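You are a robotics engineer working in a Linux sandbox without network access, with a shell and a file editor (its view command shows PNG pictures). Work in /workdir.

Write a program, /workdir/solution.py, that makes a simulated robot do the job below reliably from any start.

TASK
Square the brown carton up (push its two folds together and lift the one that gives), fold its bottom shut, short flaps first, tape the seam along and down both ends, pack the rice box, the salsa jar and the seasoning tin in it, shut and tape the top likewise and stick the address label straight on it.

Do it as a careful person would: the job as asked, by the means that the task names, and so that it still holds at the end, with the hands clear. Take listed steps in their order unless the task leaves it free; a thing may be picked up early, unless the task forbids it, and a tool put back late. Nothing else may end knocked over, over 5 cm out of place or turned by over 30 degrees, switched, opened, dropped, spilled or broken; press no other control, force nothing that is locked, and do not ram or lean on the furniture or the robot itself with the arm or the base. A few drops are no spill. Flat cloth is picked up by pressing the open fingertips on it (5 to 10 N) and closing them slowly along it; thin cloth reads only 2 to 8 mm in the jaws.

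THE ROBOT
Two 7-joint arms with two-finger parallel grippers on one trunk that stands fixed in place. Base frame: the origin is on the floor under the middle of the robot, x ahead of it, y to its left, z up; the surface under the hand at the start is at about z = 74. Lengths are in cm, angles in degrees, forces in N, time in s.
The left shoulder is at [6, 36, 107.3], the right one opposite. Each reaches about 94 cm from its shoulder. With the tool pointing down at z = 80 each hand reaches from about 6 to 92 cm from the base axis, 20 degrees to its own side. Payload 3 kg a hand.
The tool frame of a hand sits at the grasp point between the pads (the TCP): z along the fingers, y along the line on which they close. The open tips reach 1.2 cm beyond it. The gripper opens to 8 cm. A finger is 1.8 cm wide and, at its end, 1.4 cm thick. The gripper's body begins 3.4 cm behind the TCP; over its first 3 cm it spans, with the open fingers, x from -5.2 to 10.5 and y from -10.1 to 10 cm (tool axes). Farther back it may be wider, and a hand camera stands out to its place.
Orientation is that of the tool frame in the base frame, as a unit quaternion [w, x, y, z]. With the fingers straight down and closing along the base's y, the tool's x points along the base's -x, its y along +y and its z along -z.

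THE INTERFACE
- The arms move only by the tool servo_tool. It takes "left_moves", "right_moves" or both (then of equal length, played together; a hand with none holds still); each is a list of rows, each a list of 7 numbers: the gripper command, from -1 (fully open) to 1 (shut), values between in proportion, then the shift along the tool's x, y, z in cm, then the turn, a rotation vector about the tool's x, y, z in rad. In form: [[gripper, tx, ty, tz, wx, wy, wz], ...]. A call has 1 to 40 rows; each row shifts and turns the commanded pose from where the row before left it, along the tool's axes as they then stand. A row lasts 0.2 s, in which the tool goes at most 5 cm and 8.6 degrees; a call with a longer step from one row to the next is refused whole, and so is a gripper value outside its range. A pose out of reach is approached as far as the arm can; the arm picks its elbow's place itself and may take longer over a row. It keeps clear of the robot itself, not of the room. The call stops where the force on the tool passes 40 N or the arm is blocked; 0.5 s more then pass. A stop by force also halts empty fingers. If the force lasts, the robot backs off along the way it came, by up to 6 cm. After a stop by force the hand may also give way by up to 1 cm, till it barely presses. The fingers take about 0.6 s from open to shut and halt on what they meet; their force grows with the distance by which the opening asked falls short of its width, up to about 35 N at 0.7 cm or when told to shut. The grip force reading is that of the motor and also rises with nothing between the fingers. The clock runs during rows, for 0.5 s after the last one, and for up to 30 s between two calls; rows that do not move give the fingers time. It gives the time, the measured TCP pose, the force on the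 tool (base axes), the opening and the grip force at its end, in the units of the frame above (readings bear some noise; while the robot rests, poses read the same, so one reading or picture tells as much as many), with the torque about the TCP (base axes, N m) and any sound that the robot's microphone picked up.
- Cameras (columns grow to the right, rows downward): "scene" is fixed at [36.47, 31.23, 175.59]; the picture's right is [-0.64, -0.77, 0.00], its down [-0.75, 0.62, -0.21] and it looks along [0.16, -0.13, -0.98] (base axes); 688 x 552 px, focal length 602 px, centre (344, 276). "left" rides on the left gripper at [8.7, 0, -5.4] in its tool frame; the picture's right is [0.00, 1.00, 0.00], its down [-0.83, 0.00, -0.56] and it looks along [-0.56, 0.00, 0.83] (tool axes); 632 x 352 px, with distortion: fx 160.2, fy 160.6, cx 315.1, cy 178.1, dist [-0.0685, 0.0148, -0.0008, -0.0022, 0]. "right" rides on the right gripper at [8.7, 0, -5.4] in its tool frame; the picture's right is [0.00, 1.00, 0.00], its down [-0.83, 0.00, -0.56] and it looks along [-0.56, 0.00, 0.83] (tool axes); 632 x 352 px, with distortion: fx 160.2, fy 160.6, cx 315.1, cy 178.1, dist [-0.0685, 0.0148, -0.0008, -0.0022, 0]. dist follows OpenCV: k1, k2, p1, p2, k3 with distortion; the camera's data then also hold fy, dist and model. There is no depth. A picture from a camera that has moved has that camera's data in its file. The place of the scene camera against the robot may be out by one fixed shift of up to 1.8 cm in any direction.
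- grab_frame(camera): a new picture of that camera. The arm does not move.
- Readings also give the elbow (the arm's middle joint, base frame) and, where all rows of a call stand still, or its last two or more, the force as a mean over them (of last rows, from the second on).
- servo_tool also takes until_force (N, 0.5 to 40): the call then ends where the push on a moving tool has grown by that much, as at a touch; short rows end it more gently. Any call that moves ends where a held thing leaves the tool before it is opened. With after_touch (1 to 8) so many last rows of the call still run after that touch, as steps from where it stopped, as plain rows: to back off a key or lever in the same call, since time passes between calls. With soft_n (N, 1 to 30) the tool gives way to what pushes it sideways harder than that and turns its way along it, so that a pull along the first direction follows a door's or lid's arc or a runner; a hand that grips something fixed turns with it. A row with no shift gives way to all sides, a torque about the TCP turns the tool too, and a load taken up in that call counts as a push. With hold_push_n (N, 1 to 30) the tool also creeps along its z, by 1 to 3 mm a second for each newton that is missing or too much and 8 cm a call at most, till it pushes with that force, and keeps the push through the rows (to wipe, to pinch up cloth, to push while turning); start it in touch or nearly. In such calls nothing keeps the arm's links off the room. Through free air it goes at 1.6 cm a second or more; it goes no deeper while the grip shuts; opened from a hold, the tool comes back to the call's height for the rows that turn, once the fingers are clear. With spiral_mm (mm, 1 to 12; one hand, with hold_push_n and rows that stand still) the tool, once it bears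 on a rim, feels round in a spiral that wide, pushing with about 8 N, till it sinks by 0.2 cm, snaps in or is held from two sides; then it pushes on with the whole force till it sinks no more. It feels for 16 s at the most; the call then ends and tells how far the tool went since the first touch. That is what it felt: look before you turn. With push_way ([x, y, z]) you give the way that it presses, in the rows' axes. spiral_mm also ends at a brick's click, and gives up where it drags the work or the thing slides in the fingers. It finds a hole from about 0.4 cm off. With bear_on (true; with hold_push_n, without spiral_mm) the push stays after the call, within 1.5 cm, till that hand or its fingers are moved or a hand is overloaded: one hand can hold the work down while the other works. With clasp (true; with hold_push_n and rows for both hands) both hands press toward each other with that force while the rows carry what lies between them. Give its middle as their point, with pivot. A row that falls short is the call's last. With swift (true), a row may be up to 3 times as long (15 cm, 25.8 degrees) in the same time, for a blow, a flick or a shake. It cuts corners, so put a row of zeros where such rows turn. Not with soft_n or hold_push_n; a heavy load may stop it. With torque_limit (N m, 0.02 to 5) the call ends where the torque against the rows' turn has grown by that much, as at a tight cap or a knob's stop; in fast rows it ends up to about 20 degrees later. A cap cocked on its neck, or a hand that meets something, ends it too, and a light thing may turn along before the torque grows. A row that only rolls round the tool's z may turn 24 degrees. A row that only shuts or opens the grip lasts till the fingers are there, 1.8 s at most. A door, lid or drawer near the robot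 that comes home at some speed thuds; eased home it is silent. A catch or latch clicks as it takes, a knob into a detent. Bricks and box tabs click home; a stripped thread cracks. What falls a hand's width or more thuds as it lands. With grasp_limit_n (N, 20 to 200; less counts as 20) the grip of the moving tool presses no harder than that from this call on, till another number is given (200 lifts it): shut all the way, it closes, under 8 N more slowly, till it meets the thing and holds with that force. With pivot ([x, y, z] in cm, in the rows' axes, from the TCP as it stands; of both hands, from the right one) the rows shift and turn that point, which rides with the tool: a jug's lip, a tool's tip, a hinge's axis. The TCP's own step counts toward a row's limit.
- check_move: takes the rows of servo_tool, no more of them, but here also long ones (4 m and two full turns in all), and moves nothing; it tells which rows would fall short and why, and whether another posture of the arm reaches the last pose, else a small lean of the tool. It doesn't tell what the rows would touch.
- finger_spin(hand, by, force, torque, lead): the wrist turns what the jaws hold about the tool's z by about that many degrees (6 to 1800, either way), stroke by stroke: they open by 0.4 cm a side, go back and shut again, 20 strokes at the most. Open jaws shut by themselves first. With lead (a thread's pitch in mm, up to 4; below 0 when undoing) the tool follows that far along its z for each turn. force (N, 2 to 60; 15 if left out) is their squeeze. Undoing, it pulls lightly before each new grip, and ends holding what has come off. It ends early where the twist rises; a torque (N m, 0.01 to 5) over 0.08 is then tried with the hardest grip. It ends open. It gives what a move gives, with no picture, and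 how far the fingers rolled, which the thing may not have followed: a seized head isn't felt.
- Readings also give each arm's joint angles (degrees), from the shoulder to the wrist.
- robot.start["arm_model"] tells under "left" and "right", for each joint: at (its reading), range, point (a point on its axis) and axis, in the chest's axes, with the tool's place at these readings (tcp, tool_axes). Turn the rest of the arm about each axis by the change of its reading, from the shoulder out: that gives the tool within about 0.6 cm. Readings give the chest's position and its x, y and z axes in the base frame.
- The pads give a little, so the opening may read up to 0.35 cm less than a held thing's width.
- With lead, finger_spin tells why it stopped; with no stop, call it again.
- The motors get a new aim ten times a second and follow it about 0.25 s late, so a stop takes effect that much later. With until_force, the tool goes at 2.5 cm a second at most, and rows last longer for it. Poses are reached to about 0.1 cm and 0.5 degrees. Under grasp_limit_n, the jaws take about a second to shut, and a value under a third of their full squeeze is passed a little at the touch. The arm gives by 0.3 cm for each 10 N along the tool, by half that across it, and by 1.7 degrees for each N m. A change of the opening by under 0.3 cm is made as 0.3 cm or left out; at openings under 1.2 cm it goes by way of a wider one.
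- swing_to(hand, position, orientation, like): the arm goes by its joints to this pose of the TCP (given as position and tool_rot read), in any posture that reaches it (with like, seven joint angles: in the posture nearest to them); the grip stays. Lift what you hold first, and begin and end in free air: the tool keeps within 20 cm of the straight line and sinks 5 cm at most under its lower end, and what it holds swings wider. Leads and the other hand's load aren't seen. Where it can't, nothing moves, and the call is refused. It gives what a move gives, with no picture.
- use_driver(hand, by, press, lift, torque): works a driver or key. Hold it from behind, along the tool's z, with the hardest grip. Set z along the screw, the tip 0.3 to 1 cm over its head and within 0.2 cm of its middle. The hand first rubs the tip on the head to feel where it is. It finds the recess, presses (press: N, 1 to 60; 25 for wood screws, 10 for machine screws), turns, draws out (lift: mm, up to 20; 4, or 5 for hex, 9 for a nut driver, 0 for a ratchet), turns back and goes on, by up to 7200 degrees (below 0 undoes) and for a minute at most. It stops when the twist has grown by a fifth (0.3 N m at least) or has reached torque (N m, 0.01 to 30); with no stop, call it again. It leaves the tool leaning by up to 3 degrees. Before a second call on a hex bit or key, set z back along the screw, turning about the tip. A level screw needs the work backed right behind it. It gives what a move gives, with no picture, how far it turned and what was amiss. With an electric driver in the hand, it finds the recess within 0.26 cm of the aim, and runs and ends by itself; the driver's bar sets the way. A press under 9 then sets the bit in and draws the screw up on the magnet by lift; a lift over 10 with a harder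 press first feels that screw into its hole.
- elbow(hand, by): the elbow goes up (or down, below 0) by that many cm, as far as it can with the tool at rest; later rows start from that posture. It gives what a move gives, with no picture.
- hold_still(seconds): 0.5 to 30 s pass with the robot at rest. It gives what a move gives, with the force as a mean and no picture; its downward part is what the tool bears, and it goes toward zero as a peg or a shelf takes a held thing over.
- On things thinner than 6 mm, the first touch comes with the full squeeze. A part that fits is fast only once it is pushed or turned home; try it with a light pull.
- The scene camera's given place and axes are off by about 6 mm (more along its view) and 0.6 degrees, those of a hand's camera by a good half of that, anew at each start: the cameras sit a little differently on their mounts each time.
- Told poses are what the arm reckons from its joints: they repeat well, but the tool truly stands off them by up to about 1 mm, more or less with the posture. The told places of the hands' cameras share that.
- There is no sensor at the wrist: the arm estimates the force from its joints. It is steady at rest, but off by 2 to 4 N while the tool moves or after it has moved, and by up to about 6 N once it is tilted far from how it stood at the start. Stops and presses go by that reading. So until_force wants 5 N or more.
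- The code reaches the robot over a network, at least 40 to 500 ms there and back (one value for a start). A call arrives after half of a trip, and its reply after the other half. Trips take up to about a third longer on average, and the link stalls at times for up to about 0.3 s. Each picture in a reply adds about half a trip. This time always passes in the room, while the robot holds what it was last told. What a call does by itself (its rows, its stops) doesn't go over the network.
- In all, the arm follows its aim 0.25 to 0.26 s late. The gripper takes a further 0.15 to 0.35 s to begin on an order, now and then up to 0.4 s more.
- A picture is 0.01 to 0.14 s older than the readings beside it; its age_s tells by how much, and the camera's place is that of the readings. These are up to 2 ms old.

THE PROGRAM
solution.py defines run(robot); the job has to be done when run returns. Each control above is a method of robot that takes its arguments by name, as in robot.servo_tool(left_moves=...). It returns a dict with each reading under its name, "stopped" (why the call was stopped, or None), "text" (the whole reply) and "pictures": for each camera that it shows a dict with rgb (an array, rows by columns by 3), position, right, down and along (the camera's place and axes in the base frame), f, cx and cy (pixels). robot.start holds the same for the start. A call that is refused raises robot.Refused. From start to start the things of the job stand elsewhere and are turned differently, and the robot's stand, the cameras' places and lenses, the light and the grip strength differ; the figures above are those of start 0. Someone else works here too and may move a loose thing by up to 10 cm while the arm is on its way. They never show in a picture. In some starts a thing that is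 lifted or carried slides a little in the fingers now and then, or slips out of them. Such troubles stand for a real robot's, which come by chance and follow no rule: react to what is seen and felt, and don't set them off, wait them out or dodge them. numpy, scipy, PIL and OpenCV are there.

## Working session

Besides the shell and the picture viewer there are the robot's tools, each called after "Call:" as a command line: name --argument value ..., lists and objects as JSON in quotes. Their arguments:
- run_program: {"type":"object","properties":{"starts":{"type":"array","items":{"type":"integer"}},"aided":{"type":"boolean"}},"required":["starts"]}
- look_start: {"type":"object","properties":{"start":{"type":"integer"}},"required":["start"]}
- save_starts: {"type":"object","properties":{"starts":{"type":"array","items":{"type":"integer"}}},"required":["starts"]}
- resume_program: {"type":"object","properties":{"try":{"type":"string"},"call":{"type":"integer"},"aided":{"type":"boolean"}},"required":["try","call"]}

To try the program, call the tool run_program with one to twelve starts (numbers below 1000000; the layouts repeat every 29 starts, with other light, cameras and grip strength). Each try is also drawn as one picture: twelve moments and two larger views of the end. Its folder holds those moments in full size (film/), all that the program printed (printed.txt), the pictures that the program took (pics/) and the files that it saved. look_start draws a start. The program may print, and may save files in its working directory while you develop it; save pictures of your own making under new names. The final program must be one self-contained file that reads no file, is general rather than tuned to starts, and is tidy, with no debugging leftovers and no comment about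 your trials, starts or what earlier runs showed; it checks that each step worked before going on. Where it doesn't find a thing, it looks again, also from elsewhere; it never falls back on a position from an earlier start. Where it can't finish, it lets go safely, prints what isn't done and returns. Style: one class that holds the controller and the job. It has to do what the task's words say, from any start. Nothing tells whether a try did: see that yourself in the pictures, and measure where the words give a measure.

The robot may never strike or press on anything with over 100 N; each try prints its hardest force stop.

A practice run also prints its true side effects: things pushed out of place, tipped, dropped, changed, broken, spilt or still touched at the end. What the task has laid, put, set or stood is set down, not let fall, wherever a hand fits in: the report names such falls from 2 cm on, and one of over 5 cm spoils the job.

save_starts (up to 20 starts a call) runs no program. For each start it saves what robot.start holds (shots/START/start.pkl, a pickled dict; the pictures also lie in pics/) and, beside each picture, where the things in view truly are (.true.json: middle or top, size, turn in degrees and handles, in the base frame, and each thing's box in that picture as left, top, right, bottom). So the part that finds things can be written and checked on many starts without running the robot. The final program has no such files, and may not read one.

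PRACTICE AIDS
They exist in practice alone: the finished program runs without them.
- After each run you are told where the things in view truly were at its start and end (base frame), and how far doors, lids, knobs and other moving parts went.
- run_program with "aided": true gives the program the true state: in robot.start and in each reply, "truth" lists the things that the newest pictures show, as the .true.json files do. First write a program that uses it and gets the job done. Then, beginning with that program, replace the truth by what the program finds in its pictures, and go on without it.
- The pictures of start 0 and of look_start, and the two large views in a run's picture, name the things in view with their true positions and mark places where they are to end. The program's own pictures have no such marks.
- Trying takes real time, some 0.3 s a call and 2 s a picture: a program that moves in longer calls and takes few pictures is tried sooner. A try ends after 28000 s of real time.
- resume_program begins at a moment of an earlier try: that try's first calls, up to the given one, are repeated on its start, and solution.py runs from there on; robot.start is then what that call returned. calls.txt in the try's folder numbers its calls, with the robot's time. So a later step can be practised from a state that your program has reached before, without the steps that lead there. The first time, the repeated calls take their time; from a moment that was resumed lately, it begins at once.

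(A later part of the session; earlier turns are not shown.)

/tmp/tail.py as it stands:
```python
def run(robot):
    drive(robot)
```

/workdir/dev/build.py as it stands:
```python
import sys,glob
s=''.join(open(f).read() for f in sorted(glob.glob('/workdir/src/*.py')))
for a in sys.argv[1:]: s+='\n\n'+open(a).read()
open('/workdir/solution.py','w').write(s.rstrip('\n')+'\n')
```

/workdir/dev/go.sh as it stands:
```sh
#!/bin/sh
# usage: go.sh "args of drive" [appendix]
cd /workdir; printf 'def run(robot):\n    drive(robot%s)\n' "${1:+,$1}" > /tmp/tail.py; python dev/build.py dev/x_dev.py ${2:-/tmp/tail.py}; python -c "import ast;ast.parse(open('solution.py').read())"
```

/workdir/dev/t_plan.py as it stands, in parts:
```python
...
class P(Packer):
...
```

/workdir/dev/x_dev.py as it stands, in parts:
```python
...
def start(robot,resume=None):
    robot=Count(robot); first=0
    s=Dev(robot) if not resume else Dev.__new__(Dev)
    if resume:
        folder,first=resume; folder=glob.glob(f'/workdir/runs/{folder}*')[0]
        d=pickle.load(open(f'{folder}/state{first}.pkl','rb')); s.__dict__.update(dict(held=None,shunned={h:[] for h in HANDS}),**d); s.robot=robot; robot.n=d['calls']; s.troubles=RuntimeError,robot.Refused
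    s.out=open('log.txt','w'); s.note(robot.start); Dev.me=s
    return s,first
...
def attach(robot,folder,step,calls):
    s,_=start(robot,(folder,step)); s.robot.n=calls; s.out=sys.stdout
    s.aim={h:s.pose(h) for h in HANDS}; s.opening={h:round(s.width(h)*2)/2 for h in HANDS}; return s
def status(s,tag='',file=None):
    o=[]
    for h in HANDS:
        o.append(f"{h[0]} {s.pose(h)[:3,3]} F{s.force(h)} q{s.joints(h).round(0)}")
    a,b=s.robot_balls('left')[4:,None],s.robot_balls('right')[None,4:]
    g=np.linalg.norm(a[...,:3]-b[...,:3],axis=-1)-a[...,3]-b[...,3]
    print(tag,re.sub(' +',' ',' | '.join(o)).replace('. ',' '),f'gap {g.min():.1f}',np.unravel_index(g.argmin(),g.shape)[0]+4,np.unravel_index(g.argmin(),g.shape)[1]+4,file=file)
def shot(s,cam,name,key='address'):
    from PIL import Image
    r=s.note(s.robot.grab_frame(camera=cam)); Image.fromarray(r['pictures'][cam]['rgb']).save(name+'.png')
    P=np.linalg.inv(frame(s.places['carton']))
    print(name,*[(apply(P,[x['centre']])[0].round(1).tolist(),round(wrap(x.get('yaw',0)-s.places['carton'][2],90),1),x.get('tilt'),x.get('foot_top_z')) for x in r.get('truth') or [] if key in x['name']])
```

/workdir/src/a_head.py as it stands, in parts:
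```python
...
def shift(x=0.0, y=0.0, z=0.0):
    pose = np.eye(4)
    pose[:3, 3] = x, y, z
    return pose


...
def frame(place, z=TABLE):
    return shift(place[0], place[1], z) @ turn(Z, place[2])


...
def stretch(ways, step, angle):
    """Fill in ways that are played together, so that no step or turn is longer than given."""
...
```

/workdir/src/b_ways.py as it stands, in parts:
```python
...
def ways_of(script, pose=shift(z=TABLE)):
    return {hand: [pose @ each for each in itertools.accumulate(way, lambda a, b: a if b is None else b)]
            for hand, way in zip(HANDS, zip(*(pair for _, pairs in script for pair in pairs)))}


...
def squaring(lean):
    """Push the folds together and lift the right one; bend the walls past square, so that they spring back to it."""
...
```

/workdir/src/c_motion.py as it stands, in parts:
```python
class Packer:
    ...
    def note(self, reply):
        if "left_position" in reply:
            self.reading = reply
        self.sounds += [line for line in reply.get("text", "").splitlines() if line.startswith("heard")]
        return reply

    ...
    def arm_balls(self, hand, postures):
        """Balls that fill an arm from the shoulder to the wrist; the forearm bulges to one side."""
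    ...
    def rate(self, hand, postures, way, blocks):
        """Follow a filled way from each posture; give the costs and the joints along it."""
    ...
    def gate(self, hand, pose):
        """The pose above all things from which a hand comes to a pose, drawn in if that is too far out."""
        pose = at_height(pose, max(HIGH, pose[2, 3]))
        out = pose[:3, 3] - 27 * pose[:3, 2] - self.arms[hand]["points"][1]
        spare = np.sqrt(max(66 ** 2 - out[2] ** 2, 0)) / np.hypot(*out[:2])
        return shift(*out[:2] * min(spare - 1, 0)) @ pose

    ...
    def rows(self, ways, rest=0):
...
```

Call:
resume_program --try "070_start15" --call 100 --aided true

```text
start 15: the program ran to its end; ended at 229 s after 16 calls; force stops 0; side effects: parcel back bottom is still touched; parcel front bottom is still touched; parcel gun is still touched; picture: runs/071_start15/film.png
truly, at the start (base frame, cm): rice box middle [83.7, 5.5, 77.6], turned -152.0 degrees; brown carton inside top [61.9, -20.1, 82.3], turned -116.0 degrees; salsa jar middle [33.9, -43.3, 77.5], turned -112.0 degrees; seasoning tin middle [84.8, -29.3, 77.7], turned -70.0 degrees; address label middle [89.6, -13.5, 81.5], turned -98.0 degrees; brown carton back bottom flap middle [50.7, -32.4, 75.1], turned to 0.0 degrees (shut 90.0, open 0.0); brown carton left bottom flap middle [59.6, -15.1, 74.8], turned to 0.0 degrees (shut 90.0, open 0.0); brown carton front bottom flap middle [57.7, -18.1, 74.2], turned to 0.0 degrees (shut 90.0, open 0.0); brown carton back wall middle [58.8, -36.5, 75.1], turned to 178.0 degrees (shut 90.0, open 0.0); brown carton left wall middle [67.5, -19.0, 74.8], turned to 2.0 degrees (shut 90.0, open 0.0)
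truly, at the end (base frame, cm): brown carton middle [55.9, -9.0, 87.0], turned -161.0 degrees; rice box middle [83.7, 5.5, 77.6], turned -152.0 degrees; brown carton inside top [58.3, -16.6, 91.8], turned -161.0 degrees; salsa jar middle [33.9, -43.3, 77.5], turned -112.0 degrees; seasoning tin middle [84.8, -29.3, 77.7], turned -70.0 degrees; address label middle [89.6, -13.5, 81.5], turned -98.0 degrees; brown carton right bottom flap middle [51.0, -19.2, 91.7], turned to 89.4 degrees (shut 90.0, open 0.0); red tape gun middle [74.6, -19.9, 103.2], turned 14.0 degrees; brown carton back bottom flap middle [59.4, -21.1, 94.8], turned to 57.7 degrees (shut 90.0, open 0.0); brown carton right wall middle [47.4, -20.6, 86.7], turned to 88.9 degrees (shut 90.0, open 0.0); brown carton front bottom flap middle [56.9, -12.7, 92.5], turned to 86.2 degrees (shut 90.0, open 0.0); brown carton back wall middle [61.0, -24.6, 87.7], turned to 91.1 degrees (shut 90.0, open 0.0); brown carton right top flap middle [48.1, -20.8, 78.0], turned to 1.7 degrees (shut 90.0, open 0.0); brown carton left bottom flap middle [65.3, -14.1, 92.4], turned to 89.5 degrees (shut 90.0, open 0.0); brown carton left wall middle [69.5, -13.0, 87.9], turned to 88.9 degrees (shut 90.0, open 0.0); brown carton front top flap middle [56.5, -9.3, 77.9], turned to 1.4 degrees (shut 90.0, open 0.0)
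truly, parts that move: brown carton back bottom flap turns from 90 (shut) to 0 (open) degrees: 0 at the start, 0 to 90.3 on the way, 57.7 at the end; brown carton left bottom flap turns from 90 (shut) to 0 (open) degrees: 0 at the start, 0 to 162.5 on the way, 89.5 at the end; brown carton front bottom flap turns from 90 (shut) to 0 (open) degrees: 0 at the start, 0 to 90.3 on the way, 86.2 at the end; brown carton back wall turns from 90 (shut) to 0 (open) degrees: 178 at the start, 45 to 178 on the way, 91.1 at the end; brown carton left wall turns from 90 (shut) to 0 (open) degrees: 2 at the start, 2 to 135 on the way, 88.9 at the end; brown carton left top flap turns from 90 (shut) to 0 (open) degrees: 0 at the start, -0.2 to 0 on the way, -0.2 at the end; brown carton front top flap turns from 90 (shut) to 0 (open) degrees: 0 at the start, 0 to 1.4 on the way, 1.4 at the end; brown carton back top flap turns from 90 (shut) to 0 (open) degrees: 0 at the start, -0.1 to 0.9 on the way, 0.4 at the end
a 91 in gun [[-0.1, -0.0, 2.8], [-9.5, -1.7, 3.0]] 2.2 [-3.6  3.3  1.5] wall [12.8  7.4 13.9] []
b0 92 in gun [[-0.1, -0.0, 2.8], [-9.4, -1.8, 3.0]] 2.2 [-2.1  3.3  1.1] wall [12.8  7.4 13.9] []
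b1 92 in gun [[-0.1, 0.0, 2.8], [-9.4, -1.7, 3.0]] 2.2 [0.7 2.9 0.4] wall [12.7  7.4 13.9] []
b2 91 in gun [[-0.0, -0.0, 2.8], [-9.4, -1.8, 3.0]] 2.2 [-0.9  3.4  0.8] wall [12.7  7.5 13.9] []
b3 92 in gun [[-0.1, 0.1, 2.8], [-9.4, -1.9, 3.0]] 2.22 [1.4 3.8 0.3] wall [12.6  7.5 14. ] []
b4 91 in gun [[-0.1, 0.2, 2.8], [-9.3, -2.0, 3.0]] 2.3 [ 2.4  2.4 -0.2] wall [12.6  7.5 14. ] []
b5 92 in gun [[-0.1, 0.3, 2.7], [-9.2, -2.2, 3.1]] 2.36 [4.4 4.  0.8] wall [12.6  7.5 13.9] []
```

```bash
cd /workdir
echo 12; W=150 dev/lg 070_start12 4 | sed -n 11,52p | grep -v "swing\|heard: rip"; W=200 dev/lg 070_start12 4 | grep -A3 "refused\|TROUBLE" | head -24;  echo 8; W=200 dev/lg 070_start8 1 | sed -n 1,24p | grep -v swing
```

```text
12
[120 t240] mv l [49.2 17.7 100.6] F[0.1 0.1 0.2] w8.0 r [70.1 17.8 116.7] F[0.7 -0.4 -1.8] w2.2
[121 t242] mv l [49.3 17.6 94.9] F[2.2 0.7 7.9] w7.94
[122 t243] mv l [49.3 17.6 93.8] F[0.8 1.4 14.] w7.8
[123 t245] mv r [70.8 17.9 106.7] F[0.5 -1.1 -1.7] w2.2
[131 t253] felt 1.6 [1.3, 4.5, 5.1, 5.2, 6.0, 5.1] 7.3 w 2.25
[132 t255] mv r [69.2 17.7 110.1] F[5. -0.9 -3.5] w2.27
[133 t259] mv r [67.1 17.7 112.7] F[3.9 -1.8 -2.5] w2.2
[137 t262] felt 0.8 [1.5, 2.6, 2.3] 8.4 w 2.2
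[138 t266] mv l [48.4 17.6 93.9] F[3.8 -0.1 8.5] w8.0 r [57.5 17.7 111.9] F[3.4 -1.2 6.3] w2.2
[139 t270] mv l [54.9 34.1 104.1] F[0.8 -0.3 -2.1] w8.0
[140 t276] mv r [36.4 17.7 106.9] F[2.6 -2. 4.9] w2.21
[141 t278] mv l [62.9 18.1 97.7] F[0.5 0.2 -1.6] w8.0
[142 t281] mv l [62.9 18. 96.] F[0.1 0.1 5.9] w7.92
[143 t283] mv r [32.2 17.7 106.9] F[0.9 -0.7 2.9] w2.21
[144 t286] mv r [29.7 17.8 104.8] F[0.3 -1.9 0.9] w2.2
[154 t296] felt 2.0 [1.6, 2.0, 3.5, 4.9, 3.8, 3.9] 3.9 w 2.27
[155 t298] mv r [31.5 17.8 101.5] F[-2.3 -1. -1.1] w2.29
[156 t300] mv r [30.6 17.7 104.8] F[0.2 -0.8 -1.7] w2.22
[157 t302] mv l [63.6 26.1 110.] F[-0.2 0.3 -1.7] w8.0 r [30.7 17.7 114.8] F[0.4 0.7 -2.1] w2.21
[160 t308] holding gun True 2.2 grip 22.0
[161 t310] mv r [64.5 -16.7 79.1] F[0.8 -0.6 -4.4] w2.2
[162 t312] mv r [64.5 -16.6 76.4] F[-0.4 0.8 0.2] w2.2
[164 t315] mv r [64.5 -16.6 76.6] F[-0.4 1.5 0.] w4.6
[171 t322] see bottom folded [56.4 20.5 10.1] 0.87 moved [0.2 2.8 10.1] [55.5, 28.9, 87.1] yaw -170.0 tilt 90 baB53 baW92 frB53 frT2 leB89 leW88 riB89
[171 t322] merits bottom taped=0.86 bottom folded=0.87
[171 t322] tape? [-10. 18.3] False
[171 t322] NOT DONE
[171 t322] chose [0, ([56.4, 20.5, 10.1]), None] 0s
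[171 t322] chose ['right', ([-1. , 0. , -0.3, -4. , -1.7, 2.6]), 2.2, 4.6] 0s
[176 t330] mv r [64.8 -16.7 86.5] F[1.1 1.3 1.6] w4.6
[177 t330] see gun [68.7 -14.4 6.4] 0.75 moved [0.2 0.1 0.] err [0.06, 0.16] 0.4
[178 t331] mv r [64.9 -16.6 81.5] F[-0.8 1. 1.9] w4.6
[179 t331] see gun [68.5 -14.3 7.] 0.37 moved [-0.2 0.1 0.6] err [-0.12, 0.26] 1.0
[180 t334] mv r [64.9 -16.6 76.4] F[1.3 0.8 3.5] w4.6
[181 t336] mv r [64.9 -16.6 76.4] F[1.8 0.3 3.4] w2.2
[182 t338] mv r [64.9 -16.6 78.4] F[-0.3 -0.4 -4.1] w2.2
[183 t339] >> stopped in row 3 (right hand): the held thing left the tool; the commanded pose is now the measured one
[183 t339] TROUBLE RuntimeError('stopped in row 3 (right hand): the held thing left the tool; the commanded pose is now the measured one') ['tape', 'p
 l [36 42 115.] F[0.5 1.3 -1.1] q[-114 80 137 143 -45 108 40.] | r [64.9 -16.6 87.4] F[1 -0.1 -0.2] q[1 25 16 122 -26 21 31.] gap 46.8 14 9
[183 t339] holding gun False 0.0 grip 17.3
[183 t339] TROUBLE RuntimeError('stopped in row 3 (right hand): the held thing left the tool; the commanded pose is now the measured one') ['tape', 'pick', 'go', 'move', 'move']
 l [36 42 115.] F[0.5 1.3 -1.1] q[-114 80 137 143 -45 108 40.] | r [64.9 -16.6 87.4] F[1 -0.1 -0.2] q[1 25 16 122 -26 21 31.] gap 46.8 14 9
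[183 t339] holding gun False 0.0 grip 17.3
[187 t345] swing left [-116. 30. 123. 118. -21. 89. 25.] off 3.0
--
[206 t371] refused right [-4. 1. 20. 114. -2. 50. 4.] [25. 26. 14. 89. 83. 53. 57.] 2 it found no way there; nothing moved
[207 t372] swing left [-77. 57. 120. 132. -58. 83. 73.] off 1.0
[207 t372] refused right [-4. 1. 20. 114. -2. 50. 4.] [15. 27. 26. 89. 78. 50. 58.] 2 it found no way there; nothing moved
[208 t373] swing left [-77. 57. 120. 132. -58. 83. 73.] off 1.0
[208 t373] refused right [-4. 1. 20. 114. -2. 50. 4.] [-87. -16. 109. 110. 64. 49. 19.] 3 it found no way there; nothing moved
[208 t373] refused right [-4. 1. 20. 114. -2. 50. 4.] [-97. -46. 110. 90. 120. 85. 62.] 2 it found no way there; nothing moved
[209 t374] swing left [-77. 57. 120. 132. -58. 83. 73.] off 1.0
[209 t374] refused right [-4. 1. 20. 114. -2. 50. 4.] [35. 25. -0. 89. 88. 57. 57.] 2 it found no way there; nothing moved
[210 t375] swing left [-77. 57. 120. 132. -58. 83. 73.] off 1.0
[210 t375] refused right [-4. 1. 20. 114. -2. 50. 4.] [6. 30. 38. 89. 72. 46. 59.] 2 it found no way there; nothing moved
[211 t376] swing left [-77. 57. 120. 132. -58. 83. 73.] off 1.0
[211 t376] refused right [-4. 1. 20. 114. -2. 50. 4.] [43. 25. -10. 88. 91. 60. 57.] 2 it found no way there; nothing moved
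[212 t376] swing left [-77. 57. 120. 132. -58. 83. 73.] off 1.0
[213 t379] refused right [32. 12. -10. 99. 48. 63. 38.] [69. 32. -45. 89. 105. 72. 58.] 3 it found no way there; nothing moved
[213 t379] refused right [32. 12. -10. 99. 48. 63. 38.] [69. 32. -45. 89. 105. 72. 58.] 2 it found no way there; nothing moved
[214 t380] swing left [-78. 57. 120. 132. -58. 83. 73.] off 1.0
[214 t380] refused right [32. 12. -10. 99. 48. 63. 38.] [77. 38. -58. 89. 112. 78. 60.] 2 it found no way there; nothing moved
[215 t380] swing left [-78. 57. 120. 132. -58. 83. 73.] off 1.0
[215 t380] refused right [32. 12. -10. 99. 48. 63. 38.] [62. 29. -35. 89. 100. 68. 57.] 2 it found no way there; nothing moved
8
[13 t25] STEP 1 square the carton up
[13 t25] chose [(0.7896527099164182), ([42., 14., 12.]), (0, 0, 0)] 13s
[18 t51] mv l [57.4 12.1 77.3] F[-0.7 1.1 2.2] w8.0 r [27.5 11.7 77.3] F[1.3 1.1 -1.9] w8.0
[20 t51] see flat [42.6 11.5 2.1] 0.67 moved [0.2 -0.4 1.4] [42.3, 20.3, 74.2] yaw -90.0 tilt 0 baW178 leW2
[21 t54] mv l [57.4 12. 75.3] F[-0.8 0.3 3.1] w8.0 r [27.5 11.7 75.3] F[0.3 0.5 -1.2] w8.0
[22 t56] mv l [56.4 12.1 75.4] F[9.3 1.7 -0.5] w8.0 r [28.4 11.7 75.3] F[-6.3 -1.4 0.4] w8.0
[23 t61] mv l [55.7 17. 75.4] F[7.7 1.4 -0.4] w8.0 r [28.3 11.1 75.3] F[-6.9 -0.5 1.2] w8.0
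[24 t63] mv l [56.6 17.1 75.3] F[-2.4 -0.1 -0.1] w8.0 r [27.4 10.8 75.3] F[1.7 0.2 -2.4] w8.0
[25 t65] mv l [56.6 17.1 87.3] F[0.5 0.7 0.6] w8.0 r [27.3 10.9 87.3] F[-0.2 -0.6 -2.2] w8.0
[30 t69] see flat [41.9 14.1 13.2] 0.84 moved [-0.1 0.1 1.2] [42.3, 20.3, 74.2] yaw -90.0 tilt 0 baW178 leW2
[34 t82] mv l [37.1 34.7 77.5] F[-1.3 0.8 1.9] w4.0 r [46.8 -6.7 77.5] F[1.5 0.2 -1.8] w4.0
[36 t82] see flat [41.8 14.4 11.9] 0.22 moved [-0.1 0.4 -1.3] [40.3, 22.3, 74.2] yaw -78.0 tilt 0 baW178 leW2 riW2
[37 t85] mv l [37.1 34.7 75.5] F[0.1 -0.2 1.3] w4.0 r [46.7 -6.7 75.4] F[-0.7 -0.5 -1.1] w4.0
[38 t87] mv l [37.4 33.6 75.5] F[-8.8 29.3 8.3] w4.03 r [46.6 -5.8 75.4] F[7.7 -25.2 3.1] w4.0
[39 t90] mv l [37.3 33.6 79.7] F[-1.6 6.5 -0.3] w4.0 r [46.3 -4.4 82.2] F[2.4 -5. -2.1] w4.0
[39 t90] TROUBLE RuntimeError('the left hand fell short') ['square', 'perform', 'play', 'move', 'move']
 l [37.3 33.6 79.7] F[-1.6 6.5 -0.3] q[85 -51 -105 162 -89 49 -16.] | r [46.3 -4.4 82.2] F[2.4 -5 -2.1] q[22 21 14 134 -12 26 -56.] gap 28.3 28 28
[43 t96] CHECK ERROR RuntimeError('the left hand fell short')
[43 t96] chose [0.0, ([41.9, 14.1, 13.2]), None] 1s
[43 t96] chose ['left', ([-1. , 0. , 0. , 0. , 0. , 6.8]), (3.4), (5.8)] 0s
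[43 t96] chose [36. -28. -178.5] 0s
[43 t96] chose ['left', ([-1. , 0. , 0. , 0. , 0. , 6.8]), (3.4), (5.8)] 0s
```

```bash
cd /workdir; cat > /tmp/e1.py <<'E'
def run(robot):
    s=attach(robot,'070_start8',1,39); s.QUIET=True
    print(robot.start['text'][:400]); print(s.reading['left_elbow'],s.reading['right_elbow'])
    for d in ((0,0,10),(10,0,0),(0,10,0)):
        print(d,robot.check_move(**s.rows({'left':np.array([s.aim['left'],shift(*d)@s.aim['left']])}))['text'][:400])
    shot(s,'scene','b','xx')
    r=s.note(robot.servo_tool(left_moves=[[0,0,0,-2,0,0,0]]*4)); print(r['text'][:500]); status(s)
    r=s.note(robot.elbow(hand='left',by=-15)); print(r['text'][:300]); status(s)
E
dev/go.sh "" /tmp/e1.py; W=200 dev/lg 070_start8 1 | grep -A1 swing | head; W=200 dev/lg 070_start8 1 | grep  "^ l"
```

```text
[15 t45] swing left [128. -44. -82. 106. -43. 84. 56.] off 4.0
[18 t51] mv l [57.4 12.1 77.3] F[-0.7 1.1 2.2] w8.0 r [27.5 11.7 77.3] F[1.3 1.1 -1.9] w8.0
--
[31 t75] swing left [63. -58. -39. 146. -39. 96. -35.] off 1.0
[34 t82] mv l [37.1 34.7 77.5] F[-1.3 0.8 1.9] w4.0 r [46.8 -6.7 77.5] F[1.5 0.2 -1.8] w4.0
--
[50 t109] swing right [32. -57. -30. 147. -25. 86. 16.] off 1.0
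[53 t112] TROUBLE RuntimeError('the left hand fell short') ['square', 'settle', 'set_aside', 'pick', 'enter_alone', 'enter', 'rise', 'move', 'move']
--
[57 t121] swing right [-54. -56. 30. 147. 25. 86. -38.] off 2.0
 l [37.3 33.6 79.7] F[-1.6 6.5 -0.3] q[85 -51 -105 162 -89 49 -16.] | r [46.3 -4.4 82.2] F[2.4 -5 -2.1] q[22 21 14 134 -12 26 -56.] gap 28.3 28 28
 l [37.4 33.4 79.7] F[-0.2 1.9 0.1] q[85 -51 -104 161 -88 49 -16.] | r [36.1 -42 114.7] F[1.7 0.9 -1.8] q[-13 -47 2 148 1 78 -13.] gap 62.4 33 26
 l [37.4 33.4 79.7] F[-0.3 0.9 -0.2] q[85 -51 -104 161 -88 49 -16.] | r [36 -42 115.] F[0.6 0.7 -1.7] q[32 -57 -30 147 -25 86 16.] gap 62.4 33 26
 l [37.4 33.4 79.7] F[-0.6 1.1 1.5] q[85 -51 -104 161 -88 49 -16.] | r [36 -42 115.] F[1.2 1.4 -1.7] q[-54 -56 30 147 25 86 -38.] gap 52.0 10 5
```

Call:
resume_program --try "070_start8" --call 39 --aided true

```text
start 8: the program ran to its end; ended at 94 s after 6 calls; force stops 0; side effects: parcel back is still touched; parcel left is still touched; picture: runs/072_start8/film.png
truly, at the start (base frame, cm): brown carton middle [42.3, 20.3, 74.2], turned -90.0 degrees; rice box middle [41.4, 48.6, 77.6], turned 5.0 degrees; brown carton inside top [37.9, 20.3, 82.3], turned -90.0 degrees; salsa jar middle [33.6, -11.2, 77.5], turned -99.0 degrees; seasoning tin middle [45.8, 39.8, 77.7], turned -180.0 degrees; address label middle [56.9, 45.0, 81.5], turned -72.0 degrees; brown carton back top flap middle [51.6, 4.4, 75.1], turned to 0.0 degrees (shut 90.0, open 0.0); brown carton back wall middle [42.4, 4.3, 75.1], turned to 178.0 degrees (shut 90.0, open 0.0); brown carton back bottom flap middle [33.3, 4.3, 75.1], turned to 0.0 degrees (shut 90.0, open 0.0); brown carton front top flap middle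 [51.4, 20.4, 74.2], turned to 0.0 degrees (shut 90.0, open 0.0); brown carton left top flap middle [51.0, 23.9, 74.8], turned to 0.0 degrees (shut 90.0, open 0.0); brown carton left wall middle [42.3, 23.8, 74.8], turned to 2.0 degrees (shut 90.0, open 0.0); red tape gun middle [52.3, -13.8, 76.9], turned 8.0 degrees; brown carton front bottom flap middle [33.2, 20.2, 74.2], turned to 0.0 degrees (shut 90.0, open 0.0); brown carton left bottom flap middle [33.5, 23.8, 74.8], turned to 0.0 degrees (shut 90.0, open 0.0); leaflet middle [80.6, 9.5, 87.3], turned -88.0 degrees
truly, at the end (base frame, cm): brown carton middle [40.3, 21.8, 76.3], turned -77.0 degrees; rice box middle [41.4, 48.6, 77.6], turned 5.0 degrees; brown carton inside top [36.3, 19.3, 84.4], turned -77.0 degrees; salsa jar middle [33.6, -11.2, 77.5], turned -99.0 degrees; seasoning tin middle [45.8, 39.8, 77.7], turned -180.0 degrees; address label middle [56.9, 45.0, 81.5], turned -72.0 degrees; brown carton left wall middle [39.4, 25.7, 82.1], turned to 34.8 degrees (shut 90.0, open 0.0); brown carton right wall middle [44.4, 3.5, 77.4], turned to 34.8 degrees (shut 90.0, open 0.0); brown carton left bottom flap middle [30.9, 23.8, 82.1], turned to 0.0 degrees (shut 90.0, open 0.0); brown carton back wall middle [43.5, 7.4, 83.2], turned to 145.2 degrees (shut 90.0, open 0.0); brown carton left top flap middle [47.9, 27.6, 82.1], turned to -0.0 degrees (shut 90.0, open 0.0); brown carton right top flap middle [53.0, 5.5, 77.4], turned to -0.0 degrees (shut 90.0, open 0.0); brown carton right bottom flap middle [35.9, 1.6, 77.4], turned to -0.1 degrees (shut 90.0, open 0.0); red tape gun middle [52.3, -13.8, 76.9], turned 8.0 degrees; brown carton back top flap middle [52.5, 9.5, 83.2], turned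 to -0.4 degrees (shut 90.0, open 0.0); brown carton back bottom flap middle [34.6, 5.4, 83.2], turned to 0.4 degrees (shut 90.0, open 0.0)
truly, parts that move: brown carton back top flap turns from 90 (shut) to 0 (open) degrees: 0 at the start, -0.4 to 0 on the way, -0.4 at the end; brown carton back wall turns from 90 (shut) to 0 (open) degrees: 178 at the start, 145.2 to 178 on the way, 145.2 at the end; brown carton back bottom flap turns from 90 (shut) to 0 (open) degrees: 0 at the start, 0 to 0.5 on the way, 0.4 at the end; brown carton front top flap turns from 90 (shut) to 0 (open) degrees: 0 at the start, 0 to 0.2 on the way, 0.2 at the end; brown carton left top flap turns from 90 (shut) to 0 (open) degrees: 0 at the start, 0 to 0 on the way, -0 at the end; brown carton left wall turns from 90 (shut) to 0 (open) degrees: 2 at the start, 2 to 34.8 on the way, 34.8 at the end; brown carton front bottom flap turns from 90 (shut) to 0 (open) degrees: 0 at the start, 0 to 0.2 on the way, 0.2 at the end; brown carton left bottom flap turns from 90 (shut) to 0 (open) degrees: 0 at the start, 0 to 0 on the way, 0 at the end
time: 90.1
left_position: [37.33, 33.59, 79.69]
left_tool_rot: [0.0, 0.623, 0.782, 0.003]
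left_force: [-1.6, 6.5, -0.3]
left_wrist_torque: [0.15, 0.19, -0.19]
left_grip_width: 4.0
left_finger_force: 0.1
left_joint angles: [84.9, -50.9, -104.6, 161.5, -89.1, 48.8, -16.1]
left_elbow: [11.69, 62.4, 125.59]
left hand out of reach, approached as far as the arm can: row 13 (row 13: the arm would meet th
[11.69, 62.4, 125.59] [22.49, -27.0, 134.0]
(0, 0, 10) left hand would fall short: row 1 (row 1: the arm would meet the robot's body; short by 10.0 cm and 0.0 degrees; another posture of the arm reaches the last pose)
(10, 0, 0) every row is in reach
(0, 10, 0) left hand would fall short: row 1 (row 1: the arm would meet the robot's body; short by 9.9 cm and 0.0 degrees; another posture of the arm reaches the last pose)
b
time: 92.4
left_position: [37.32, 33.58, 79.69]
left_tool_rot: [0.0, 0.623, 0.782, 0.003]
left_force: [-1.8, 6.5, -0.3]
left_wrist_torque: [0.17, 0.19, -0.19]
left_grip_width: 4.0
left_finger_force: 0.6
left_joint angles: [84.9, -50.9, -104.6, 161.5, -89.1, 48.8, -16.1]
left_elbow: [11.69, 62.4, 125.59]
left hand out of reach, approached as far as the arm can: row 1 (row 1: the arm would meet the robot's body; short by 2.0 cm and 0.0 degrees)
right_position: [46.27, -4.41, 82.24]
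right_tool_rot:
 l [37.3 33.6 79.7] F[-1.8 6.5 -0.3] q[ 85 -51 -105 162 -89 49 -16.] | r [46.3 -4.4 82.2] F[ 2.5 -5 -2.3] q[ 22 21 14 134 -12 26 -56.] gap 28.3 28 28
time: 93.5
left_position: [37.32, 33.58, 79.69]
left_tool_rot: [0.0, 0.623, 0.782, 0.003]
left_force: [-1.8, 6.5, -0.4]
left_wrist_torque: [0.15, 0.19, -0.2]
left_grip_width: 4.0
left_finger_force: 0.2
left_joint angles: [84.9, -50.9, -104.6, 161.5, -89.1, 48.8, -16.1]
left_elbow: [11.69, 62.4, 125.
 l [37.3 33.6 79.7] F[-1.8 6.5 -0.4] q[ 85 -51 -105 162 -89 49 -16.] | r [46.3 -4.4 82.2] F[ 2.5 -5 -2.2] q[ 22 21 14 134 -12 26 -56.] gap 28.3 28 28
```

```bash
cd /workdir; cat > /tmp/t1.py <<'E'
from t_why import *
import glob,re
s=P(0)
def gap(h,q):
    b=s.arm_balls(h,np.array(q,float)); a,c=b[:4,None],b[None,8:]
    g=np.linalg.norm(a[...,:3]-c[...,:3],axis=-1)-a[...,3]-c[...,3]; return g.min().round(1),np.unravel_index(g.argmin(),g.shape)
q=[84.9,-50.9,-104.6,161.5,-89.1,48.8,-16.1]; print(gap('left',q)); print(s.arm_balls('left',np.array(q)))
for h,q in(('right',[-31,-28,12,168,76,96,-18]),('left',[-110,-58,132,68,72,59,16])): print(gap(h,q))
W=ways_of(squaring(12),frame((41.9,14.1,13.2)))['left']; w=stretch({'left':[s.gate('left',W[0]),*W]},6,14)['left']
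c,tr=s.rate('left',np.array([[63,-58,-39,146,-39,96,-35.]]),w,[]); print(c)
for i in range(0,len(w),4): print(i,w[i,:3,3],tr[0,i].round(0),gap('left',tr[0,i]))
E
dev/py /tmp/t1.py; grep -h "check" runs/0[4-7]*/log.txt | grep -o "the arm would meet[^;]*\|[a-z ]*limit[^;]*" | sort | uniq -c | sort -rn | head -5
```

```text
(np.float64(5.8), (np.int64(2), np.int64(0)))
[[  6.7  28.3 101.    7.5]
 [  6.   36.  107.3   7.5]
 [  5.1  45.3 114.9   7.5]
 [  4.3  54.5 122.4   7.5]
 [ 13.1  59.5 129.4   6.3]
 [ 10.1  65.3 121.9   6.3]
 [ 23.   58.9 118.2   6.2]
 [ 23.4  52.2 112.9   5.8]
 [ 21.2  45.8 108.9   3.8]
 [ 22.5  41.4 105.    3.8]
 [ 26.8  37.8 100.4   5.2]
 [ 32.9  41.2 100.4   5.2]
 [ 37.2  33.5  96.7   4.7]
 [ 37.2  33.5 103.7   4.7]]
(np.float64(12.0), (np.int64(1), np.int64(3)))
(np.float64(29.8), (np.int64(3), np.int64(0)))
[2.2]
0 [ 37.1  34.7 112. ] [ 63. -58. -39. 146. -39.  96. -35.] (np.float64(14.6), (np.int64(2), np.int64(0)))
4 [37.1 34.7 92.4] [ 65. -47. -63. 163. -59.  67. -27.] (np.float64(6.6), (np.int64(2), np.int64(0)))
8 [37.1 34.7 75.5] [ 114.  -33. -124.  157.  -86.   39.   -6.] (np.float64(7.5), (np.int64(2), np.int64(0)))
12 [37.5 32.9 75.5] [ 116.  -34. -123.  156.  -85.   40.   -5.] (np.float64(7.9), (np.int64(2), np.int64(0)))
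16 [37.3 33.7 76.9] [ 106.  -32. -121.  159.  -85.   30.  -11.] (np.float64(6.8), (np.int64(2), np.int64(0)))
20 [37.4 33.2 81.3] [  90.  -25. -103.  164.  -69.   26.  -24.] (np.float64(5.6), (np.int64(2), np.int64(0)))
24 [37.2 34.2 84.8] [ 68. -34. -88. 168. -63.  30. -37.] (np.float64(4.5), (np.int64(1), np.int64(1)))
28 [36.9 35.5 87.6] [ 55. -47. -85. 170. -58.  36. -50.] (np.float64(4.0), (np.int64(1), np.int64(1)))
32 [36.7 36.3 90.2] [ 47. -58. -85. 170. -51.  41. -60.] (np.float64(4.6), (np.int64(1), np.int64(1)))
36 [36.6 36.7 92.4] [ 42. -67. -87. 170. -45.  46. -67.] (np.float64(5.7), (np.int64(1), np.int64(1)))
40 [36.9 35.5 93.2] [ 43. -70. -88. 170. -44.  45. -67.] (np.float64(5.8), (np.int64(1), np.int64(1)))
44 [36.9 35.5 93.2] [ 43. -70. -88. 170. -44.  45. -67.] (np.float64(5.8), (np.int64(1), np.int64(1)))
48 [36.9 35.5 93.2] [ 43. -70. -88. 170. -44.  45. -67.] (np.float64(5.8), (np.int64(1), np.int64(1)))
52 [36.9 35.5 93.2] [ 43. -70. -88. 170. -44.  45. -67.] (np.float64(5.8), (np.int64(1), np.int64(1)))
56 [36.9 35.5 93.2] [ 43. -70. -88. 170. -44.  45. -67.] (np.float64(5.8), (np.int64(1), np.int64(1)))
60 [36.9 35.5 93.2] [ 43. -70. -88. 170. -44.  45. -67.] (np.float64(5.8), (np.int64(1), np.int64(1)))
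64 [36.9 35.5 93.2] [ 43. -70. -88. 170. -44.  45. -67.] (np.float64(5.8), (np.int64(1), np.int64(1)))
68 [36.9 35.5 93.2] [ 43. -70. -88. 170. -44.  45. -67.] (np.float64(5.8), (np.int64(1), np.int64(1)))
72 [36.9 35.5 93.2] [ 43. -70. -88. 170. -44.  45. -67.] (np.float64(5.8), (np.int64(1), np.int64(1)))
76 [36.9 35.5 93.2] [ 43. -70. -88. 170. -44.  45. -67.] (np.float64(5.8), (np.int64(1), np.int64(1)))
80 [37.1 34.8 93.6] [ 44. -71. -90. 170. -43.  45. -68.] (np.float64(5.9), (np.int64(1), np.int64(1)))
84 [38.2 30.  95.9] [ 51. -70. -85. 171. -42.  39. -59.] (np.float64(5.4), (np.int64(1), np.int64(1)))
88 [37.4 33.4 99.9] [ 44. -78. -77. 169. -36.  52. -61.] (np.float64(7.0), (np.int64(2), np.int64(0)))
```

```bash
cd /workdir; ls; wc -l src/*.py
```

```text
dev
pics
runs
shots
solution.py
src
start0
  163 src/a_head.py
   88 src/a_models.py
  247 src/b_sight.py
  281 src/b_ways.py
  306 src/c_motion.py
  466 src/d_job.py
 1551 total
```

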